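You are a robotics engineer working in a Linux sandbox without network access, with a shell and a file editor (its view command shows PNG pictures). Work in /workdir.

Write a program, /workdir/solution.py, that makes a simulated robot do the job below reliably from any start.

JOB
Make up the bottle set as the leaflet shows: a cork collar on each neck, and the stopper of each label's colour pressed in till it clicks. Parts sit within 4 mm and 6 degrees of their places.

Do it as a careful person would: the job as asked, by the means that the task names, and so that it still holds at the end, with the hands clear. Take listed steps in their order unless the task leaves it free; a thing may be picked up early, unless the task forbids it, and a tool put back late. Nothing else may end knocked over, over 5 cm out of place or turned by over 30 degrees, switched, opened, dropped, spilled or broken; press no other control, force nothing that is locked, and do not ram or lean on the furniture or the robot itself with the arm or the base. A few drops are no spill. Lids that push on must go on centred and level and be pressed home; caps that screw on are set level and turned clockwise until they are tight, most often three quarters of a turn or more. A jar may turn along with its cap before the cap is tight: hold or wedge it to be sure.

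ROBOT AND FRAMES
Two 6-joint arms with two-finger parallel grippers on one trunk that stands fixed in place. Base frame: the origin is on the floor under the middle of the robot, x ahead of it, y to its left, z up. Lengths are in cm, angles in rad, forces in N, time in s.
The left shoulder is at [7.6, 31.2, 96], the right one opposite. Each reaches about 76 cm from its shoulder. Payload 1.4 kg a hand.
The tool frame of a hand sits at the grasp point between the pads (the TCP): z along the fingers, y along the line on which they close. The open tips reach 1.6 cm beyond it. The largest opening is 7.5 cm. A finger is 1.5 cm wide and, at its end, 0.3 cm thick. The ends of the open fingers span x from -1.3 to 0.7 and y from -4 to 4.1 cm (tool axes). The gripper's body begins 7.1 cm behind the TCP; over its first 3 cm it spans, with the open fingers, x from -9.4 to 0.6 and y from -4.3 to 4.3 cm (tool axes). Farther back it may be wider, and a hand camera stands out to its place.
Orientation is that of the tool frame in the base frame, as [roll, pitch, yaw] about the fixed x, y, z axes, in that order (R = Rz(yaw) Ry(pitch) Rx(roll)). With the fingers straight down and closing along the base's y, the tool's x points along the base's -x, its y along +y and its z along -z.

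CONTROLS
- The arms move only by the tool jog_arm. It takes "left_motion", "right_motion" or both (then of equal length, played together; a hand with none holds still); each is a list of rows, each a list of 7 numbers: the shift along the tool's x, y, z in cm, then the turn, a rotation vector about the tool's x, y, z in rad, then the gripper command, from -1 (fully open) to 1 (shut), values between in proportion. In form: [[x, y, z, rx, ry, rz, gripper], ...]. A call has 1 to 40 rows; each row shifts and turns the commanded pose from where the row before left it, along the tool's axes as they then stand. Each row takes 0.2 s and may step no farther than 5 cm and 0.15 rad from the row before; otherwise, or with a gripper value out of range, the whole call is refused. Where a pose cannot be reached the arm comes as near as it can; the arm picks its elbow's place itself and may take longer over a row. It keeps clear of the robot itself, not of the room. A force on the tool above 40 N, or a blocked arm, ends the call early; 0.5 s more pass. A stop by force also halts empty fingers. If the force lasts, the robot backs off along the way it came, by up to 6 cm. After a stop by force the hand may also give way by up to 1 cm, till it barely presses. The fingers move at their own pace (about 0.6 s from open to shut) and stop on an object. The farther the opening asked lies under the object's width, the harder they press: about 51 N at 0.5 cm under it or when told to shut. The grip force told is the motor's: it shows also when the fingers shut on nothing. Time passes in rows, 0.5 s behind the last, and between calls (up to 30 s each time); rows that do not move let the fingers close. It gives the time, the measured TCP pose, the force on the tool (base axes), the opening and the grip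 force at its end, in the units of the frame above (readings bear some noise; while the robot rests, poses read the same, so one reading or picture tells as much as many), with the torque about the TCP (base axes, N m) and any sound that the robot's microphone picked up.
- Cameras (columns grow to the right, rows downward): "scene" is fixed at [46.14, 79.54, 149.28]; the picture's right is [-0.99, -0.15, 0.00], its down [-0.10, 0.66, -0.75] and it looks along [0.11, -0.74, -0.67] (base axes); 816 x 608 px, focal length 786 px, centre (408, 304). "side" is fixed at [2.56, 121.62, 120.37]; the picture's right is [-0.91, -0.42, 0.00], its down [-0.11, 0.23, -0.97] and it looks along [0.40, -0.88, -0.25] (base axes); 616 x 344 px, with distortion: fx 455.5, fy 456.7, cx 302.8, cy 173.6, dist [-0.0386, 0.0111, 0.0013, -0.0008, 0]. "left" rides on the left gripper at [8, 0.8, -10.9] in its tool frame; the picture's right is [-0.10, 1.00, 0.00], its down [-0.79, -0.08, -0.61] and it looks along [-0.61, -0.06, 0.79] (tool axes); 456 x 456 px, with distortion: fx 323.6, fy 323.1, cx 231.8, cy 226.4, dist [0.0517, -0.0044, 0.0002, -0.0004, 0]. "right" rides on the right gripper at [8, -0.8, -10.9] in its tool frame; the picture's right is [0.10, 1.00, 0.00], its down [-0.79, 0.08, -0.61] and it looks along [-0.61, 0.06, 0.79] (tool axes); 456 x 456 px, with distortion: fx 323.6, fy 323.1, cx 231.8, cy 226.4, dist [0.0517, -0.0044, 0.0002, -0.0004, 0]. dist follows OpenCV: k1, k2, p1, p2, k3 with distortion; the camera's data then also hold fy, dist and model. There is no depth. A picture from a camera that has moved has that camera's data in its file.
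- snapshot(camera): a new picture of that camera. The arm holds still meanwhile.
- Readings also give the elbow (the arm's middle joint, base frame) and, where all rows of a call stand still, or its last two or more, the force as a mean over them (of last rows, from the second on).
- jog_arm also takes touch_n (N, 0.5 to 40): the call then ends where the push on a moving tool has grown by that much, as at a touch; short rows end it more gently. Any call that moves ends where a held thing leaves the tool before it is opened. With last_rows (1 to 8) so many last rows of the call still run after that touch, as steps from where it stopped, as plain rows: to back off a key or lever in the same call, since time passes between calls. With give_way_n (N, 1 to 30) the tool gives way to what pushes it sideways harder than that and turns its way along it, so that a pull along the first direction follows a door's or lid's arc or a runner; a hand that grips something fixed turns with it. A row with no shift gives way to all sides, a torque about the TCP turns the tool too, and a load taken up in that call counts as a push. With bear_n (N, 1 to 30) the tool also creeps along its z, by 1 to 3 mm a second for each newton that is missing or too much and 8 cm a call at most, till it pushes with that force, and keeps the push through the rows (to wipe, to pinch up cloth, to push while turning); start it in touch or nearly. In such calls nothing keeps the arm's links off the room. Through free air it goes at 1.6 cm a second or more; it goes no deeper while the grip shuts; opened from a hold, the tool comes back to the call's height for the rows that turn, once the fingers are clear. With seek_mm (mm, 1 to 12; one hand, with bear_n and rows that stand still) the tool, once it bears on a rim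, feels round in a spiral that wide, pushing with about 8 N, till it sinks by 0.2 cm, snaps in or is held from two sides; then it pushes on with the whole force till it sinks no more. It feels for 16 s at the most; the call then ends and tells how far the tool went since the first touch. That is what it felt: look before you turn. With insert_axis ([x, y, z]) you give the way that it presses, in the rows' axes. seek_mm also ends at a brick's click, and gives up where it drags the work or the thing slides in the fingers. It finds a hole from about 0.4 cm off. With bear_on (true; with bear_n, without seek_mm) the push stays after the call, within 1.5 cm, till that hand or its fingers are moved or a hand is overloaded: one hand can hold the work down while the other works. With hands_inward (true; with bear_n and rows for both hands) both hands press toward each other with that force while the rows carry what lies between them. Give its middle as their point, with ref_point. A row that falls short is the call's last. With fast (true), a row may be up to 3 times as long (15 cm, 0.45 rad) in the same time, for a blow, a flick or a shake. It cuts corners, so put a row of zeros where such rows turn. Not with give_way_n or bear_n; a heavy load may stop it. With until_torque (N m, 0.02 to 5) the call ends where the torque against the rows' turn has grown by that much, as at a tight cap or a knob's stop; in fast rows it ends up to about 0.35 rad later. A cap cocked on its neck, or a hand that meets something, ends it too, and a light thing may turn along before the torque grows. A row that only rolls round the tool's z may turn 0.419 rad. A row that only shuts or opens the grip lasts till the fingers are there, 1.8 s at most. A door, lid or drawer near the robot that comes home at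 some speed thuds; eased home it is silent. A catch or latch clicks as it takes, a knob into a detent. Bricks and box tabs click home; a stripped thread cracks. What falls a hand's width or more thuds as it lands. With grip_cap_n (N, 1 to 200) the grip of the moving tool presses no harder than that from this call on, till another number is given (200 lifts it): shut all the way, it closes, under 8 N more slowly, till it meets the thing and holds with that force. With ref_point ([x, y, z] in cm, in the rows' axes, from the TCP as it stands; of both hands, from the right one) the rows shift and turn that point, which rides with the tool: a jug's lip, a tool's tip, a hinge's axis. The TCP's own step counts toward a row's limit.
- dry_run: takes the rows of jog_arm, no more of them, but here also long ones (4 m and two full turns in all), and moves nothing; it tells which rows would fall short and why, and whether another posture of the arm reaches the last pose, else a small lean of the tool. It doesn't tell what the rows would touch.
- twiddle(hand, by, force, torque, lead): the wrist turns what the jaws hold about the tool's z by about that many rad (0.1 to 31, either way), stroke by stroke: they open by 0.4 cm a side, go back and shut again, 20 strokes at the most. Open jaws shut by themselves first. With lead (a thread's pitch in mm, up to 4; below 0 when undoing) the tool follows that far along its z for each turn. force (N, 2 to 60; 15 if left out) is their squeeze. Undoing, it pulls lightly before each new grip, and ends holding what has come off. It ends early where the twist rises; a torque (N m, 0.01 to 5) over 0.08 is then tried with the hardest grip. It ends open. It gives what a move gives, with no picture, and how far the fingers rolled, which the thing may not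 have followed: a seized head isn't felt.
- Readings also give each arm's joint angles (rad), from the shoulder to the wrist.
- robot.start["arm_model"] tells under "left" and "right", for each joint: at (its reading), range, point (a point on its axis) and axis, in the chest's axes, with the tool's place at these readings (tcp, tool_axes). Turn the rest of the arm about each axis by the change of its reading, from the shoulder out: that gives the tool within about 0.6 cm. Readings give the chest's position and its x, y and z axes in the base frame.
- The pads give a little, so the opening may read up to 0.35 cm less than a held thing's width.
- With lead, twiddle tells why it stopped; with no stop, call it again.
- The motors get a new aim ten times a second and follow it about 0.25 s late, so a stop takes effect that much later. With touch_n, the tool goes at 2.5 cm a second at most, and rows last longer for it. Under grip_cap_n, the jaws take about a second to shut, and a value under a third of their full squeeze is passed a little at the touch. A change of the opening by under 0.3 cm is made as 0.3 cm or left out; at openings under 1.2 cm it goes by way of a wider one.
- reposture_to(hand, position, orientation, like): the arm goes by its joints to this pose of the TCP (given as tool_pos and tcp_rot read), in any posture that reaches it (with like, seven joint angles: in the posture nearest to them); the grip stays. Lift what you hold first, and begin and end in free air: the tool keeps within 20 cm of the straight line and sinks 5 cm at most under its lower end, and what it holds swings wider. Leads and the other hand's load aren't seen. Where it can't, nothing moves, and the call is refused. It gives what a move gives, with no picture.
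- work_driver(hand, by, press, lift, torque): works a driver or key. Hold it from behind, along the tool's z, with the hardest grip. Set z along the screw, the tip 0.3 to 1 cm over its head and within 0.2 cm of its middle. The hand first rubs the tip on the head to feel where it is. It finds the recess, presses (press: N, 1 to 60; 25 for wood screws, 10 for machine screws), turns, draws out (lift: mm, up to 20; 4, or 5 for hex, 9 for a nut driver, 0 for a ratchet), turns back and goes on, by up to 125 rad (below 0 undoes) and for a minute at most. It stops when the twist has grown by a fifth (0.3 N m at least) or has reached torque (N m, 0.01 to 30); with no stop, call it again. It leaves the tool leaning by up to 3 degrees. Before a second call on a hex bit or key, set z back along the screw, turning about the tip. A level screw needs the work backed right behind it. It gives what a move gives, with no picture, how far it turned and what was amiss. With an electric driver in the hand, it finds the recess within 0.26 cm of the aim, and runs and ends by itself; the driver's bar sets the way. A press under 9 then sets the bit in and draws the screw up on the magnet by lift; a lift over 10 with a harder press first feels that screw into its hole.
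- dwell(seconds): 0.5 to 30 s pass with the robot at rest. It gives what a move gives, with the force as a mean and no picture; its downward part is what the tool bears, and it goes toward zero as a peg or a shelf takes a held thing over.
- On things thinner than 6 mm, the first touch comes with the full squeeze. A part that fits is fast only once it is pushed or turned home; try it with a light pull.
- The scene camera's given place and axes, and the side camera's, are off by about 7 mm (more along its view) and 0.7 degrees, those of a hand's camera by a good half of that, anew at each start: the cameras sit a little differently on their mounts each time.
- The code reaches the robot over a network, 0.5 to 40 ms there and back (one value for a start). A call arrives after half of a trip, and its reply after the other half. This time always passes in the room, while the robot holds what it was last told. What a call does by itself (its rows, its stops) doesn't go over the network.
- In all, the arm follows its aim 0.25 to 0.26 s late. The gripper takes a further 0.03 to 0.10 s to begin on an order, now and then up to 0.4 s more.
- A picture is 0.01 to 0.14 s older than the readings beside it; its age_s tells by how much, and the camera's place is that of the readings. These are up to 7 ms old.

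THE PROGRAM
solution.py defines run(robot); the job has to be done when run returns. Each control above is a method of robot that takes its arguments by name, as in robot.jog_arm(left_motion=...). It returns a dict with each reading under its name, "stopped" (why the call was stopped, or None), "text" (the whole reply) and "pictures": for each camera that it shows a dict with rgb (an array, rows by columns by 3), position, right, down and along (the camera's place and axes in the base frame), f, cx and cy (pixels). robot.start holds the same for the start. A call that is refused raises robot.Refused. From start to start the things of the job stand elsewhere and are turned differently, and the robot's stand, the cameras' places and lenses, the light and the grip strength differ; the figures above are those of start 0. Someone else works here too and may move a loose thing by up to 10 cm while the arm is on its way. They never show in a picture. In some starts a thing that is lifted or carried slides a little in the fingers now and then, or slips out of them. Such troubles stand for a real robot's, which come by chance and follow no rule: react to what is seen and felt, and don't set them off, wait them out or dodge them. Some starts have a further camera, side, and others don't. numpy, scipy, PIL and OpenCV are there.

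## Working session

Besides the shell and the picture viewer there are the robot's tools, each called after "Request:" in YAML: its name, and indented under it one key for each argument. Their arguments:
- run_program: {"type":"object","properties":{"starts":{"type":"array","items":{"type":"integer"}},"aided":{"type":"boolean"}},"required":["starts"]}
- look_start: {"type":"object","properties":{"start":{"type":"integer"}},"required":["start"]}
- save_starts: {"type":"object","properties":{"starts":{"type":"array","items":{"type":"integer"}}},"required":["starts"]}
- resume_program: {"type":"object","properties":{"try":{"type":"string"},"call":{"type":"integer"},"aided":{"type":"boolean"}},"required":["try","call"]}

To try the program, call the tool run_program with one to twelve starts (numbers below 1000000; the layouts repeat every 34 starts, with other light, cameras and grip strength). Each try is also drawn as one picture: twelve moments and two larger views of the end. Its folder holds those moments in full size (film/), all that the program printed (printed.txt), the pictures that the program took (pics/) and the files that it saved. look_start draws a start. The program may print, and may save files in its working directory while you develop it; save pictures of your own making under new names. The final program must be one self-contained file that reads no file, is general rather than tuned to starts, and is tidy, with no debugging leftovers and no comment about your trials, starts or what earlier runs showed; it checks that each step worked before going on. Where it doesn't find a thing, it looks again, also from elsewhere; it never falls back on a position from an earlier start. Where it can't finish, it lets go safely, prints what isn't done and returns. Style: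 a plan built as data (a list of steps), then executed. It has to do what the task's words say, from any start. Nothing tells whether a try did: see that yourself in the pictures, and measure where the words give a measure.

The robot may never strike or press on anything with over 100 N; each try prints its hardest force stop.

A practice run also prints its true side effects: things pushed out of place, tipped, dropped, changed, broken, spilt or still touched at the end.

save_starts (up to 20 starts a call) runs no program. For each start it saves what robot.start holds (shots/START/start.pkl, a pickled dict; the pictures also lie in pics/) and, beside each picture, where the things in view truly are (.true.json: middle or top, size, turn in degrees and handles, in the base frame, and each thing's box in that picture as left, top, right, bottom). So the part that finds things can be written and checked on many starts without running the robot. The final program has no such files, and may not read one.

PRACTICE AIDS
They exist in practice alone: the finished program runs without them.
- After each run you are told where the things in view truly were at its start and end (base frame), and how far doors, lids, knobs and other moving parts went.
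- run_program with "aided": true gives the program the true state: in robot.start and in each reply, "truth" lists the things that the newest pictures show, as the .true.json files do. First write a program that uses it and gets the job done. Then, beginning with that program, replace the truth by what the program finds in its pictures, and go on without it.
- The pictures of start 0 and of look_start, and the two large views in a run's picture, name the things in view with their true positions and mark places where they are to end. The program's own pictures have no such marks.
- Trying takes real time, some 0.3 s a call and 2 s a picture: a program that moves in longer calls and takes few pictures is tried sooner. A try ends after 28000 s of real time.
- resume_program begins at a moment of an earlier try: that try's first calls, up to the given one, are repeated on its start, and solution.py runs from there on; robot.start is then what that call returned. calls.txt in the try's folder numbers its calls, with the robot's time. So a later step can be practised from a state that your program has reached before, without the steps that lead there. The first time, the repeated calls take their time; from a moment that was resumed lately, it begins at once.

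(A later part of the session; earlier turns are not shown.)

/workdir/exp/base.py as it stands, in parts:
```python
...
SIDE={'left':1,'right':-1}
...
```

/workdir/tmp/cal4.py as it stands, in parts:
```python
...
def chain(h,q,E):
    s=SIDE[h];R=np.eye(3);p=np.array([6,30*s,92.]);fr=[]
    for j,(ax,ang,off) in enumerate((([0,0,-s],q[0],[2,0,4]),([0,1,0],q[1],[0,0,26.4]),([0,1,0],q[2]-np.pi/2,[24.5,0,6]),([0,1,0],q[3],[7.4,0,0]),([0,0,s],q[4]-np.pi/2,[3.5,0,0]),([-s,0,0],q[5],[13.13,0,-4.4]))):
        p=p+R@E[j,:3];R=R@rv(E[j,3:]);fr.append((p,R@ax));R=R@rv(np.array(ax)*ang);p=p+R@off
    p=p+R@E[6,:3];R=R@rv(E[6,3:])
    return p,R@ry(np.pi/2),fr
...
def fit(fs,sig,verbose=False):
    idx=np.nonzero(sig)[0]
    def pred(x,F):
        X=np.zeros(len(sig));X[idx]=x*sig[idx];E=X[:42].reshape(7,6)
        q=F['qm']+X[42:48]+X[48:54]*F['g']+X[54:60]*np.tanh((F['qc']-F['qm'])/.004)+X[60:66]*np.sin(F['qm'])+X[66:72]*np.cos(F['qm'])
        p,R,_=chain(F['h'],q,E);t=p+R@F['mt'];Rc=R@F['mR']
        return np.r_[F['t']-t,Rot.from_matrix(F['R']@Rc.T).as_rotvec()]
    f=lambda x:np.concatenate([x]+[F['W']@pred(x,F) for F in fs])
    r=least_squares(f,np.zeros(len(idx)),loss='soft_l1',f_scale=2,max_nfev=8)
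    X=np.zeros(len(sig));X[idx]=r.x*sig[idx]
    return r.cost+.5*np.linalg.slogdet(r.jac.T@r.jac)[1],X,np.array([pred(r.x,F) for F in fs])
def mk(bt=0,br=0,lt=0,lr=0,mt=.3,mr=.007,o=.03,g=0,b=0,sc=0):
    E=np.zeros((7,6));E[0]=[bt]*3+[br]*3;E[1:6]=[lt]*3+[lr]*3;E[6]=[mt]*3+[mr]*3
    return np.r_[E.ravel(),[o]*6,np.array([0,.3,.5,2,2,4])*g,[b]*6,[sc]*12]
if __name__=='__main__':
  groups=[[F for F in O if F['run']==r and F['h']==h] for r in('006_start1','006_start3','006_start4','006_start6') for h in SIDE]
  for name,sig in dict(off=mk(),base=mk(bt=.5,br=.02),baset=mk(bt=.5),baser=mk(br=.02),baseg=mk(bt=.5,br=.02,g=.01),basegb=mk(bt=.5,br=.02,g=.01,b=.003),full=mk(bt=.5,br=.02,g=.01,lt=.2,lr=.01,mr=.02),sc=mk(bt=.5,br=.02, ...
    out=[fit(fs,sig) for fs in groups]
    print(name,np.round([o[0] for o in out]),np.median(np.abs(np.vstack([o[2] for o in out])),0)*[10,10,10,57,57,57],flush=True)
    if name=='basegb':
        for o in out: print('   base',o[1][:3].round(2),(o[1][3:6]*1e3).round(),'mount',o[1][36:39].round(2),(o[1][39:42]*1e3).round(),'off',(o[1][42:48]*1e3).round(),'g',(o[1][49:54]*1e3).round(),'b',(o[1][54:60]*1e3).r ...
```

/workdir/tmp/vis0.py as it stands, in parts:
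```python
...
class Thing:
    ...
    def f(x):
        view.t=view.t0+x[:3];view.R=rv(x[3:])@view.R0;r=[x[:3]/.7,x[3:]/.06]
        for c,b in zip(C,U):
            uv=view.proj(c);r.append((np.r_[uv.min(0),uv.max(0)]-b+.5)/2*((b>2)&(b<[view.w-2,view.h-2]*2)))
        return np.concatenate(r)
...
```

```bash
cd /workdir/tmp; python3 - <<'E'
s=open('cal4.py').read()
a=s.index("    f=lambda x:");b=s.index("def mk(")
s=s[:a]+'''    f=lambda x:np.concatenate([F['W']@pred(x,F) for F in fs]);x=np.zeros(len(idx))
    for it in range(8):
        r=f(x)
        if it in(0,1,3): J=np.stack([(f(x+d*1e-4)-r)/1e-4 for d in np.eye(len(x))],1)
        n2=(r.reshape(-1,6)**2).sum(1);w=np.repeat(1/(1+n2/30) if it>1 else 1+0*n2,6);H=J.T@(J*w[:,None])+np.eye(len(x))
        x-=np.linalg.solve(H,J.T@(w*r)+x)
    X=np.zeros(len(sig));X[idx]=x*sig[idx]
    return 15*np.log1p(n2/30).sum()+.5*x@x+.5*np.linalg.slogdet(H)[1],X,np.array([pred(x,F) for F in fs])
'''+s[b:]
s=s.replace("('006_start1','006_start3','006_start4','006_start6')","('006_start0','006_start1','006_start3','006_start4','006_start6','006_start12','006_start22')")
s=s.replace("print(name,","print(name,round(sum(o[0] for o in out)),").replace("name=='basegb'","name=='baseg'")
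s=s.replace("full=mk(","lt=mk(bt=.5,br=.02,g=.01,lt=.2),lr=mk(bt=.5,br=.02,g=.01,lr=.01),full=mk(")
open('cal4.py','w').write(s)
E
export OMP_NUM_THREADS=1 OPENBLAS_NUM_THREADS=1; time python3 cal4.py
```

```text
off 4213 [163. 445. 486. 401. 369. 212. 221. 224. 214. 268. 209. 259. 459. 282.] [1.125 1.167 1.025 0.214 0.182 0.11 ]
base 1862 [123. 182. 129. 122. 139. 131. 137. 115. 122. 134. 122. 117. 158. 131.] [0.43  0.583 0.513 0.123 0.096 0.105]
baset 2532 [130. 222. 187. 206. 163. 152. 145. 126. 188. 228. 149. 201. 289. 147.] [0.621 0.754 0.625 0.194 0.166 0.111]
baser 3736 [148. 412. 377. 341. 364. 192. 217. 217. 160. 165. 176. 227. 461. 279.] [1.114 0.957 0.904 0.16  0.147 0.103]
baseg 1708 [110. 161. 120. 122. 143. 122. 114. 113. 115. 115. 113. 105. 137. 117.] [0.433 0.468 0.386 0.074 0.098 0.102]
   base [-0.24 -0.34 -0.18] [ -1. -13.  -1.] mount [0.05 0.03 0.21] [ 2.  4. -5.] off [  2.  -3.  25. -20.   6. -44.] g [ 1. -4.  9. 28.  0.] b [0. 0. 0. 0. 0. 0.]
   base [-1.46  0.03  0.05] [  2. -16.  -0.] mount [0.26 0.13 0.53] [-2.  6. -3.] off [ -0.  -1.  -7. -57.  -1. -37.] g [ 1.  2. -2.  3.  0.] b [0. 0. 0. 0. 0. 0.]
   base [-2.52  0.23  0.27] [  3. -16.   1.] mount [ 0.05  0.13 -0.23] [ 0. -3.  3.] off [ -3.  -3. -12. -92. -27.  -7.] g [ 1.  3.  6.  8. -1.] b [0. 0. 0. 0. 0. 0.]
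   base [ 0.93  0.05 -0.28] [  3. -19.   3.] mount [ 0.3  -0.1  -0.32] [ 4. -4. -5.] off [ 6.  6. -6. 44. 38. 71.] g [ 0.  2.  2. 26.  5.] b [0. 0. 0. 0. 0. 0.]
   base [ 1.72 -0.37 -0.32] [  6. -15.  -3.] mount [ 0.21  0.05 -0.05] [ 2. -7. -0.] off [  7.  12. -13.  87.  25. -46.] g [ 0.  2.  1. 20. -1.] b [0. 0. 0. 0. 0. 0.]
   base [-0.34  0.07 -0.08] [  1. -12.   0.] mount [0.14 0.18 0.29] [-0. -1. -4.] off [  1.  -6.   2. -11.   7.  -0.] g [ 1.  0.  6. 17. -2.] b [0. 0. 0. 0. 0. 0.]
   base [-0.6  -0.26 -0.06] [-5. -9. -3.] mount [-0.21 -0.37  0.32] [ 6. -7.  1.] off [  6.  -7.  -4. -20.  25. -94.] g [ 1.  2.  4. 25. -1.] b [0. 0. 0. 0. 0. 0.]
   base [-0.68  0.46 -0.03] [-1. -8.  6.] mount [0.31 0.18 0.65] [-0. -2. -3.] off [ 13.  -5.   2. -30.  57.   7.] g [ 1.  0.  5.  9. -1.] b [0. 0. 0. 0. 0. 0.]
   base [-0.26  0.1   0.04] [ -1. -21.  -1.] mount [-0.09  0.23 -0.21] [ 1. -6. -3.] off [  1.   8.  -3. -18.   1. -28.] g [ 0.  2.  3. 23. -0.] b [0. 0. 0. 0. 0. 0.]
   base [ 0.45  0.13 -0.13] [  3. -21.   2.] mount [0.21 0.3  0.17] [ 2.  1. -2.] off [ 3.  1.  7.  3. 19. 43.] g [ 1.  1.  2. 18. -1.] b [0. 0. 0. 0. 0. 0.]
   base [ 0.04 -0.43 -0.02] [ -3. -10.  -3.] mount [-0.77  0.26  0.24] [ 2. -1. -4.] off [  7.  -1.  12. -14.  40. -40.] g [ 1. -2.  6. 11.  0.] b [0. 0. 0. 0. 0. 0.]
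   base [-0.57  0.01  0.17] [ -0. -21.  -0.] mount [-0.02 -0.21  0.03] [-0. -0. -6.] off [ -1.   2.  12. -38.   2. -11.] g [ 1. -1.  9. 14. -1.] b [0. 0. 0. 0. 0. 0.]
   base [ 1.43  0.03 -0.38] [ -1. -27.  -1.] mount [-0.23  0.07 -0.07] [2. 5. 3.] off [  2.   5.  -3.  45.  -3. -35.] g [ 1.  3.  5. 21. -4.] b [0. 0. 0. 0. 0. 0.]
   base [ 1.91 -0.4  -0.22] [  4. -11.   0.] mount [-0.38 -0.   -0.32] [ 4.  8. -5.] off [ 1. -3.  6. 68. 12. 66.] g [ 1.  1.  3. 11. 14.] b [0. 0. 0. 0. 0. 0.]
basegb 1535 [ 85. 131. 119. 127. 122. 124. 102.  88.  98.  98. 116. 104. 110. 111.] [0.34  0.299 0.309 0.051 0.062 0.056]
lt 1721 [113. 156. 123. 117. 136. 126. 119. 115. 121. 119. 115. 107. 138. 117.] [0.372 0.391 0.293 0.071 0.083 0.104]
lr 1714 [114. 157. 116. 127. 142. 123. 115. 118. 116. 114. 121. 111. 136. 106.] [0.372 0.39  0.345 0.06  0.067 0.069]
full 1743 [118. 156. 119. 114. 138. 129. 121. 122. 121. 122. 124. 114. 137. 108.] [0.326 0.371 0.279 0.057 0.06  0.071]
sc 1743 [111. 161. 124. 117. 142. 128. 122. 115. 121. 119. 119. 111. 143. 112.] [0.415 0.413 0.305 0.065 0.077 0.08 ]
real	0m28.773s
user	0m28.722s
sys	0m0.048s
```

```bash
cd /workdir/tmp; cat > cal5.py <<'E'
from cal4 import *
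groups=[[F for F in O if F['run']==r and F['h']==h] for r in('006_start0','006_start1','006_start3','006_start4','006_start6','006_start12','006_start22') for h in SIDE]
def fit2(fs,mu,sig,feat):
    def pred(X,F):
        E=np.zeros((7,6));E[0]=X[:6];E[6]=X[6:12];ft=feat(F)
        q=F['qm']+(X[12:].reshape(-1,6)*ft).sum(0)
        p,R,_=chain(F['h'],q,E);t=p+R@F['mt'];Rc=R@F['mR']
        return np.r_[F['t']-t,Rot.from_matrix(F['R']@Rc.T).as_rotvec()]
    f=lambda x:np.concatenate([F['W']@pred(mu+x*sig,F) for F in fs]);x=np.zeros(len(mu))
    for it in range(6):
        r=f(x)
        if it in(0,2): J=np.stack([(f(x+d*1e-4)-r)/1e-4 for d in np.eye(len(x))],1)
        n2=(r.reshape(-1,6)**2).sum(1);w=np.repeat(1/(1+n2/30) if it>1 else 1+0*n2,6);H=J.T@(J*w[:,None])+np.eye(len(x))
        x-=np.linalg.solve(H,J.T@(w*r)+x)
    return 15*np.log1p(n2/30).sum()+.5*x@x+.5*np.linalg.slogdet(H)[1],mu+x*sig,np.diag(np.linalg.inv(H))*sig**2,np.array([pred(mu+x*sig,F) for F in fs])
band=np.array([6,16,14,20,13,12])*1e-3
feats=dict(clip=(lambda F:np.array([np.ones(6),F['g'],np.clip((F['qc']-F['qm'])/band,-1.5,1.5)]),[[.003]*6]),
 tanh=(lambda F:np.array([np.ones(6),F['g'],np.tanh((F['qc']-F['qm'])/.004)]),[[.003]*6]),
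 gsign=(lambda F:np.array([np.ones(6),F['g'],np.clip((F['qc']-F['qm'])/band,-1.5,1.5),np.tanh(F['g']/.05)]),[[.003]*6,[.003]*6]))
for name,(feat,ex) in feats.items():
    sig=np.r_[1.2,.4,.3,.005,.01,.005,.3,.3,.3,.005,.005,.005,[.01,.01,.01,.05,.03,.05],[.001,.002,.004,.01,.01,.01],np.ravel(ex)];mu=0*sig
    for it in range(5):
        out=[fit2(fs,mu,sig,feat) for fs in groups];X=np.array([o[1] for o in out]);V=np.array([o[2] for o in out])
        w=np.maximum(1-V/sig**2,.2).mean(0);mu=mu+(X.mean(0)-mu)/w**.5;sig=np.sqrt(X.var(0)+V.mean(0))
    print(name,round(sum(o[0] for o in out)),np.median(np.abs(np.vstack([o[3] for o in out])),0)*[10,10,10,57,57,57])
    k=np.r_[1,1,1,[1e3]*3,1,1,1,[1e3]*(len(mu)-9)]
    print((mu*k).reshape(-1,6).round(2));print((sig*k).reshape(-1,6).round(2))
print(np.array([F['g'] for F in O]).mean(0),np.array([F['g'] for F in O]).std(0))
E
export OMP_NUM_THREADS=1 OPENBLAS_NUM_THREADS=1; time python3 cal5.py
```

```text
clip 1209 [0.368 0.341 0.344 0.059 0.073 0.062]
[[ -0.04  -0.06  -0.06   0.54 -16.5    0.91]
 [ -0.01   0.06   0.07   3.81  -0.67  -2.16]
 [  4.61   3.18   2.47  -5.1   14.47 -12.29]
 [  0.     0.8    0.39   4.44  16.02   0.63]
 [ -2.4   -0.76  -0.33  -0.63  -1.45  -0.98]]
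[[ 1.22  0.27  0.14  2.83  4.65  3.69]
 [ 0.33  0.18  0.31  5.01  4.    2.82]
 [ 4.19  3.83  3.01 46.51 20.61 44.97]
 [ 1.    0.18  0.52  1.59  5.84 10.01]
 [ 0.6   0.4   0.34  0.39  0.64  0.44]]
tanh 1201 [0.364 0.335 0.319 0.052 0.078 0.058]
[[ -0.04  -0.07  -0.05   0.61 -16.5    1.01]
 [ -0.01   0.06   0.07   3.81  -0.74  -2.22]
 [  4.74   3.51   2.45  -5.13  14.59 -12.13]
 [  0.     0.76   0.38   4.52  16.88   0.68]
 [ -2.88  -0.65  -0.28  -0.47  -1.42  -0.92]]
[[ 1.21  0.27  0.14  2.7   4.61  3.76]
 [ 0.33  0.18  0.31  5.    3.98  2.85]
 [ 4.32  3.86  3.   46.45 20.73 44.92]
 [ 1.    0.19  0.52  1.51  5.65 10.01]
 [ 0.66  0.33  0.31  0.36  0.56  0.35]]
gsign 1210 [0.375 0.332 0.353 0.056 0.074 0.062]
[[ -0.04  -0.06  -0.05   0.53 -16.48   1.  ]
 [ -0.     0.06   0.08   3.83  -0.81  -2.21]
 [  4.63   2.62   2.03  -5.5   14.49 -12.26]
 [  0.     0.8    0.44   3.51   9.09   0.56]
 [ -2.4   -0.74  -0.3   -0.66  -1.54  -0.97]
 [  0.     0.53   0.35   0.95   1.29   1.03]]
[[ 1.22  0.26  0.13  2.85  4.66  3.7 ]
 [ 0.33  0.18  0.31  5.01  3.93  2.63]
 [ 4.19  3.39  3.41 46.11 20.5  44.97]
 [ 1.    0.18  0.56  1.7   5.96 10.01]
 [ 0.6   0.39  0.32  0.4   0.6   0.44]
 [ 3.    2.45  2.45  1.02  0.97  3.09]]
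[ 0.     6.585  5.278  0.532 -0.003 -0.   ] [0.    3.337 0.393 0.317 0.101 0.001]
real	0m33.408s
user	0m33.366s
sys	0m0.036s
```

```bash
cd /workdir; ls; cat tmp/kin.py; cat exp/base.py
```

```text
exp
pics
runs
shots
solution.py
start0
tmp
import pickle,numpy as np
from scipy.spatial.transform import Rotation as Rot
np.set_printoptions(precision=3,suppress=True,linewidth=170)
def rx(a): c,s=np.cos(a),np.sin(a);return np.array([[1,0,0],[0,c,-s],[0,s,c]])
def ry(a): c,s=np.cos(a),np.sin(a);return np.array([[c,0,s],[0,1,0],[-s,0,c]])
def rz(a): c,s=np.cos(a),np.sin(a);return np.array([[c,-s,0],[s,c,0],[0,0,1]])
LO=np.array([-2.583,-1.536,0.035,-1.536,0.035,-2.059]);HI=np.array([3.019,2.059,3.054,1.536,3.107,2.059])
SIDE={'left':1,'right':-1}
def fk(h,q):
    s=SIDE[h]
    R=rz(-s*q[0]);p=np.array([6,30*s,96.])+R@[2,0,0]
    R=R@ry(q[1]);p=p+R@[0,0,26.4]
    R=R@ry(q[2]-np.pi/2);p=p+R@[24.5,0,6]
    R=R@ry(q[3]);p=p+R@[7.4,0,0]
    R=R@rz(s*(q[4]-np.pi/2))@rx(-s*q[5]);p=p+R@[16.63,0,-4.4]
    return p,R@ry(np.pi/2)
def ik(h,p,R):
    s=SIDE[h]
    W=p-R@[4.4,0,16.63]-[6,30*s,96.]
    a=np.arctan2(W[1],W[0]);Rl=rz(-a)@R;z=Rl[:,2]
    pit=np.arctan2(-z[2],z[0]);yaw=np.arcsin(np.clip(z[1],-1,1))
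    r=np.hypot(W[0],W[1])-2-7.4*np.cos(pit);u=W[2]+7.4*np.sin(pit)
    L1,L2=26.4,np.hypot(24.5,6);b=np.arctan2(6,24.5)
    c=(r*r+u*u-L1*L1-L2*L2)/(2*L1*L2)
    if abs(c)>1: return None
    e=np.arccos(c);q2=np.arctan2(r,u)-np.arctan2(L2*np.sin(e),L1+L2*np.cos(e));q3=e+b
    M=(ry(pit)@rz(yaw)).T@Rl@ry(-np.pi/2)
    return np.array([-s*a,q2,q3,pit-(q2+q3-np.pi/2),np.pi/2+s*yaw,-s*np.arctan2(M[2,1],M[1,1])])
def ok(q,m=0.05): return q is not None and (q>LO+m).all() and (q<HI-m).all()
def tool(psi,th): return rz(psi)@ry(-th)@np.diag([-1.,1,-1])
if __name__=='__main__':
    for i in (0,1,2):
        s=pickle.load(open(f'shots/{i}/start.pkl','rb'))
        for h in SIDE:
            q=np.delete(s[h+'_joint angles'],2);p,R=fk(h,q)
            print(p-s[h+'_tool_pos'],np.abs(R-Rot.from_euler('xyz',s[h+'_tcp_rot']).as_matrix()).max(),ik(h,p,R)-q)
    for z in (75.5,83,86,90,95,100):
        print('z',z)
        for th in (-45,-30,-15,0,10,20,30,40,50,60):
            out=[]
            for psi in (0,30,60,90,115):
                rr=[r for r in np.arange(8,80,.5) if ok(ik('left',np.array([6+r,30,z]),tool(np.radians(psi),np.radians(th))))]
                out.append('%4.1f-%4.1f'%(rr[0],rr[-1]) if rr else '    -    ')
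            print('  th %3d'%th,*out,sep='  ')
    allt=pickle.load(open('tmp/allt.pkl','rb'))
    for i in range(34):
        st=[t for t in allt[i] if 'stand' in t['name']][0];a=np.radians(st['yaw'])
        H=np.array(st['centre'][:2])+np.outer([-10.5,-3.5,3.5,10.5],[np.cos(a),np.sin(a)])
        d=lambda P,y:np.round(np.hypot(P[:,0]-6,P[:,1]-y)).astype(int)
        f=lambda k:np.array([t['centre'][:2] for t in allt[i] if k in t['name']])
        print(i,'holes L',d(H,30),'R',d(H,-30),'bot',np.minimum(d(f('l bottle'),30),d(f('l bottle'),-30)),'col',np.minimum(d(f('collar'),30),d(f('collar'),-30)),'stp',np.minimum(d(f('l stopper'),30),d(f('l stopper'),-30)))
import pickle,numpy as np
from scipy.spatial.transform import Rotation as Rot
np.set_printoptions(precision=3,suppress=True,linewidth=170)
def rx(a): c,s=np.cos(a),np.sin(a);return np.array([[1,0,0],[0,c,-s],[0,s,c]])
def ry(a): c,s=np.cos(a),np.sin(a);return np.array([[c,0,s],[0,1,0],[-s,0,c]])
def rz(a): c,s=np.cos(a),np.sin(a);return np.array([[c,-s,0],[s,c,0],[0,0,1]])
LO=np.array([-2.583,-1.536,0.035,-1.536,0.035,-2.059]);HI=np.array([3.019,2.059,3.054,1.536,3.107,2.059])
SIDE={'left':1,'right':-1}
def fk(h,q):
    s=SIDE[h]
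    R=rz(-s*q[0]);p=np.array([6,30*s,96.])+R@[2,0,0]
    R=R@ry(q[1]);p=p+R@[0,0,26.4]
    R=R@ry(q[2]-np.pi/2);p=p+R@[24.5,0,6]
    R=R@ry(q[3]);p=p+R@[7.4,0,0]
    R=R@rz(s*(q[4]-np.pi/2))@rx(-s*q[5]);p=p+R@[16.63,0,-4.4]
    return p,R@ry(np.pi/2)
def ik(h,p,R):
    s=SIDE[h]
    W=p-R@[4.4,0,16.63]-[6,30*s,96.]
    a=np.arctan2(W[1],W[0]);Rl=rz(-a)@R;z=Rl[:,2]
    pit=np.arctan2(-z[2],z[0]);yaw=np.arcsin(np.clip(z[1],-1,1))
    r=np.hypot(W[0],W[1])-2-7.4*np.cos(pit);u=W[2]+7.4*np.sin(pit)
    L1,L2=26.4,np.hypot(24.5,6);b=np.arctan2(6,24.5)
    c=(r*r+u*u-L1*L1-L2*L2)/(2*L1*L2)
    if abs(c)>1: return None
    e=np.arccos(c);q2=np.arctan2(r,u)-np.arctan2(L2*np.sin(e),L1+L2*np.cos(e));q3=e+b
    M=(ry(pit)@rz(yaw)).T@Rl@ry(-np.pi/2)
    return np.array([-s*a,q2,q3,pit-(q2+q3-np.pi/2),np.pi/2+s*yaw,-s*np.arctan2(M[2,1],M[1,1])])
def ok(q,m=0.05): return q is not None and (q>LO+m).all() and (q<HI-m).all()
def tool(psi,th): return rz(psi)@ry(-th)@np.diag([-1.,1,-1])
LOG=[]
class Arm:
    def __init__(s,robot,h):
        s.robot,s.h=robot,h;s.r=robot.start;s.g=-1
        s.p,s.R=s.pose();s.q=ik(h,s.p,s.R)
    def pose(s): return np.array(s.r[s.h+'_tool_pos']),Rot.from_euler('xyz',s.r[s.h+'_tcp_rot']).as_matrix()
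    def qm(s): return ik(s.h,*s.pose())
    def play(s,poses,**kw):
        rows=[]
        for p,R in poses:
            rows.append([*map(float,s.R.T@(p-s.p)),*map(float,Rot.from_matrix(s.R.T@R).as_rotvec()),s.g]);s.p,s.R=p,R
        for i in range(0,len(rows),40):
            s.r=s.robot.jog_arm(**{s.h+'_motion':rows[i:i+40]},**kw)
            if s.r['stopped'] or 'short' in s.r['text']: print('STOP',s.r['stopped'],[l for l in s.r['text'].split('\n') if not l.startswith(('left_','right_','chest'))])
        s.q=ik(s.h,s.p,s.R)
        LOG.append(dict(kind='move',h=s.h,qc=s.q,qm=s.qm(),r=s.r))
        return s.r
    def toq(s,q,hold=0,**kw):
        n=max(1,int(np.ceil(np.abs(q-s.q).max()/0.06)))
        return s.play([fk(s.h,s.q+(q-s.q)*k/n) for k in list(range(1,n+1))+[n]*hold],**kw)
    def line(s,p,R=None,hold=0,step=2,**kw):
        p=np.array(p,float);R=s.R if R is None else R
        rv=Rot.from_matrix(s.R.T@R).as_rotvec()
        n=max(1,int(np.ceil(max(np.linalg.norm(p-s.p)/step,np.linalg.norm(rv)/.1))))
        return s.play([(s.p+(p-s.p)*k/n,s.R@Rot.from_rotvec(rv*k/n).as_matrix()) for k in list(range(1,n+1))+[n]*hold],**kw)
    def to(s,p,psi,th,hold=3):
        p=np.array(p,float);a=np.arctan2(p[1]-30*SIDE[s.h],p[0]-6)
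        q=ik(s.h,p,tool(a+np.radians(psi),np.radians(th)))
        if not ok(q,0.02): print('no ik',p,psi,th);return False
        s.toq(q,hold);return True
    def snap(s,cam=None):
        r=s.robot.snapshot(camera=cam or s.h)
        LOG.append(dict(kind='pic',h=s.h,cam=cam or s.h,qc=s.q,qm=s.qm(),r=s.r,pic=r['pictures'][cam or s.h],truth=r.get('truth'),g=s.g))
def save(): pickle.dump(LOG,open('log.pkl','wb'))
```

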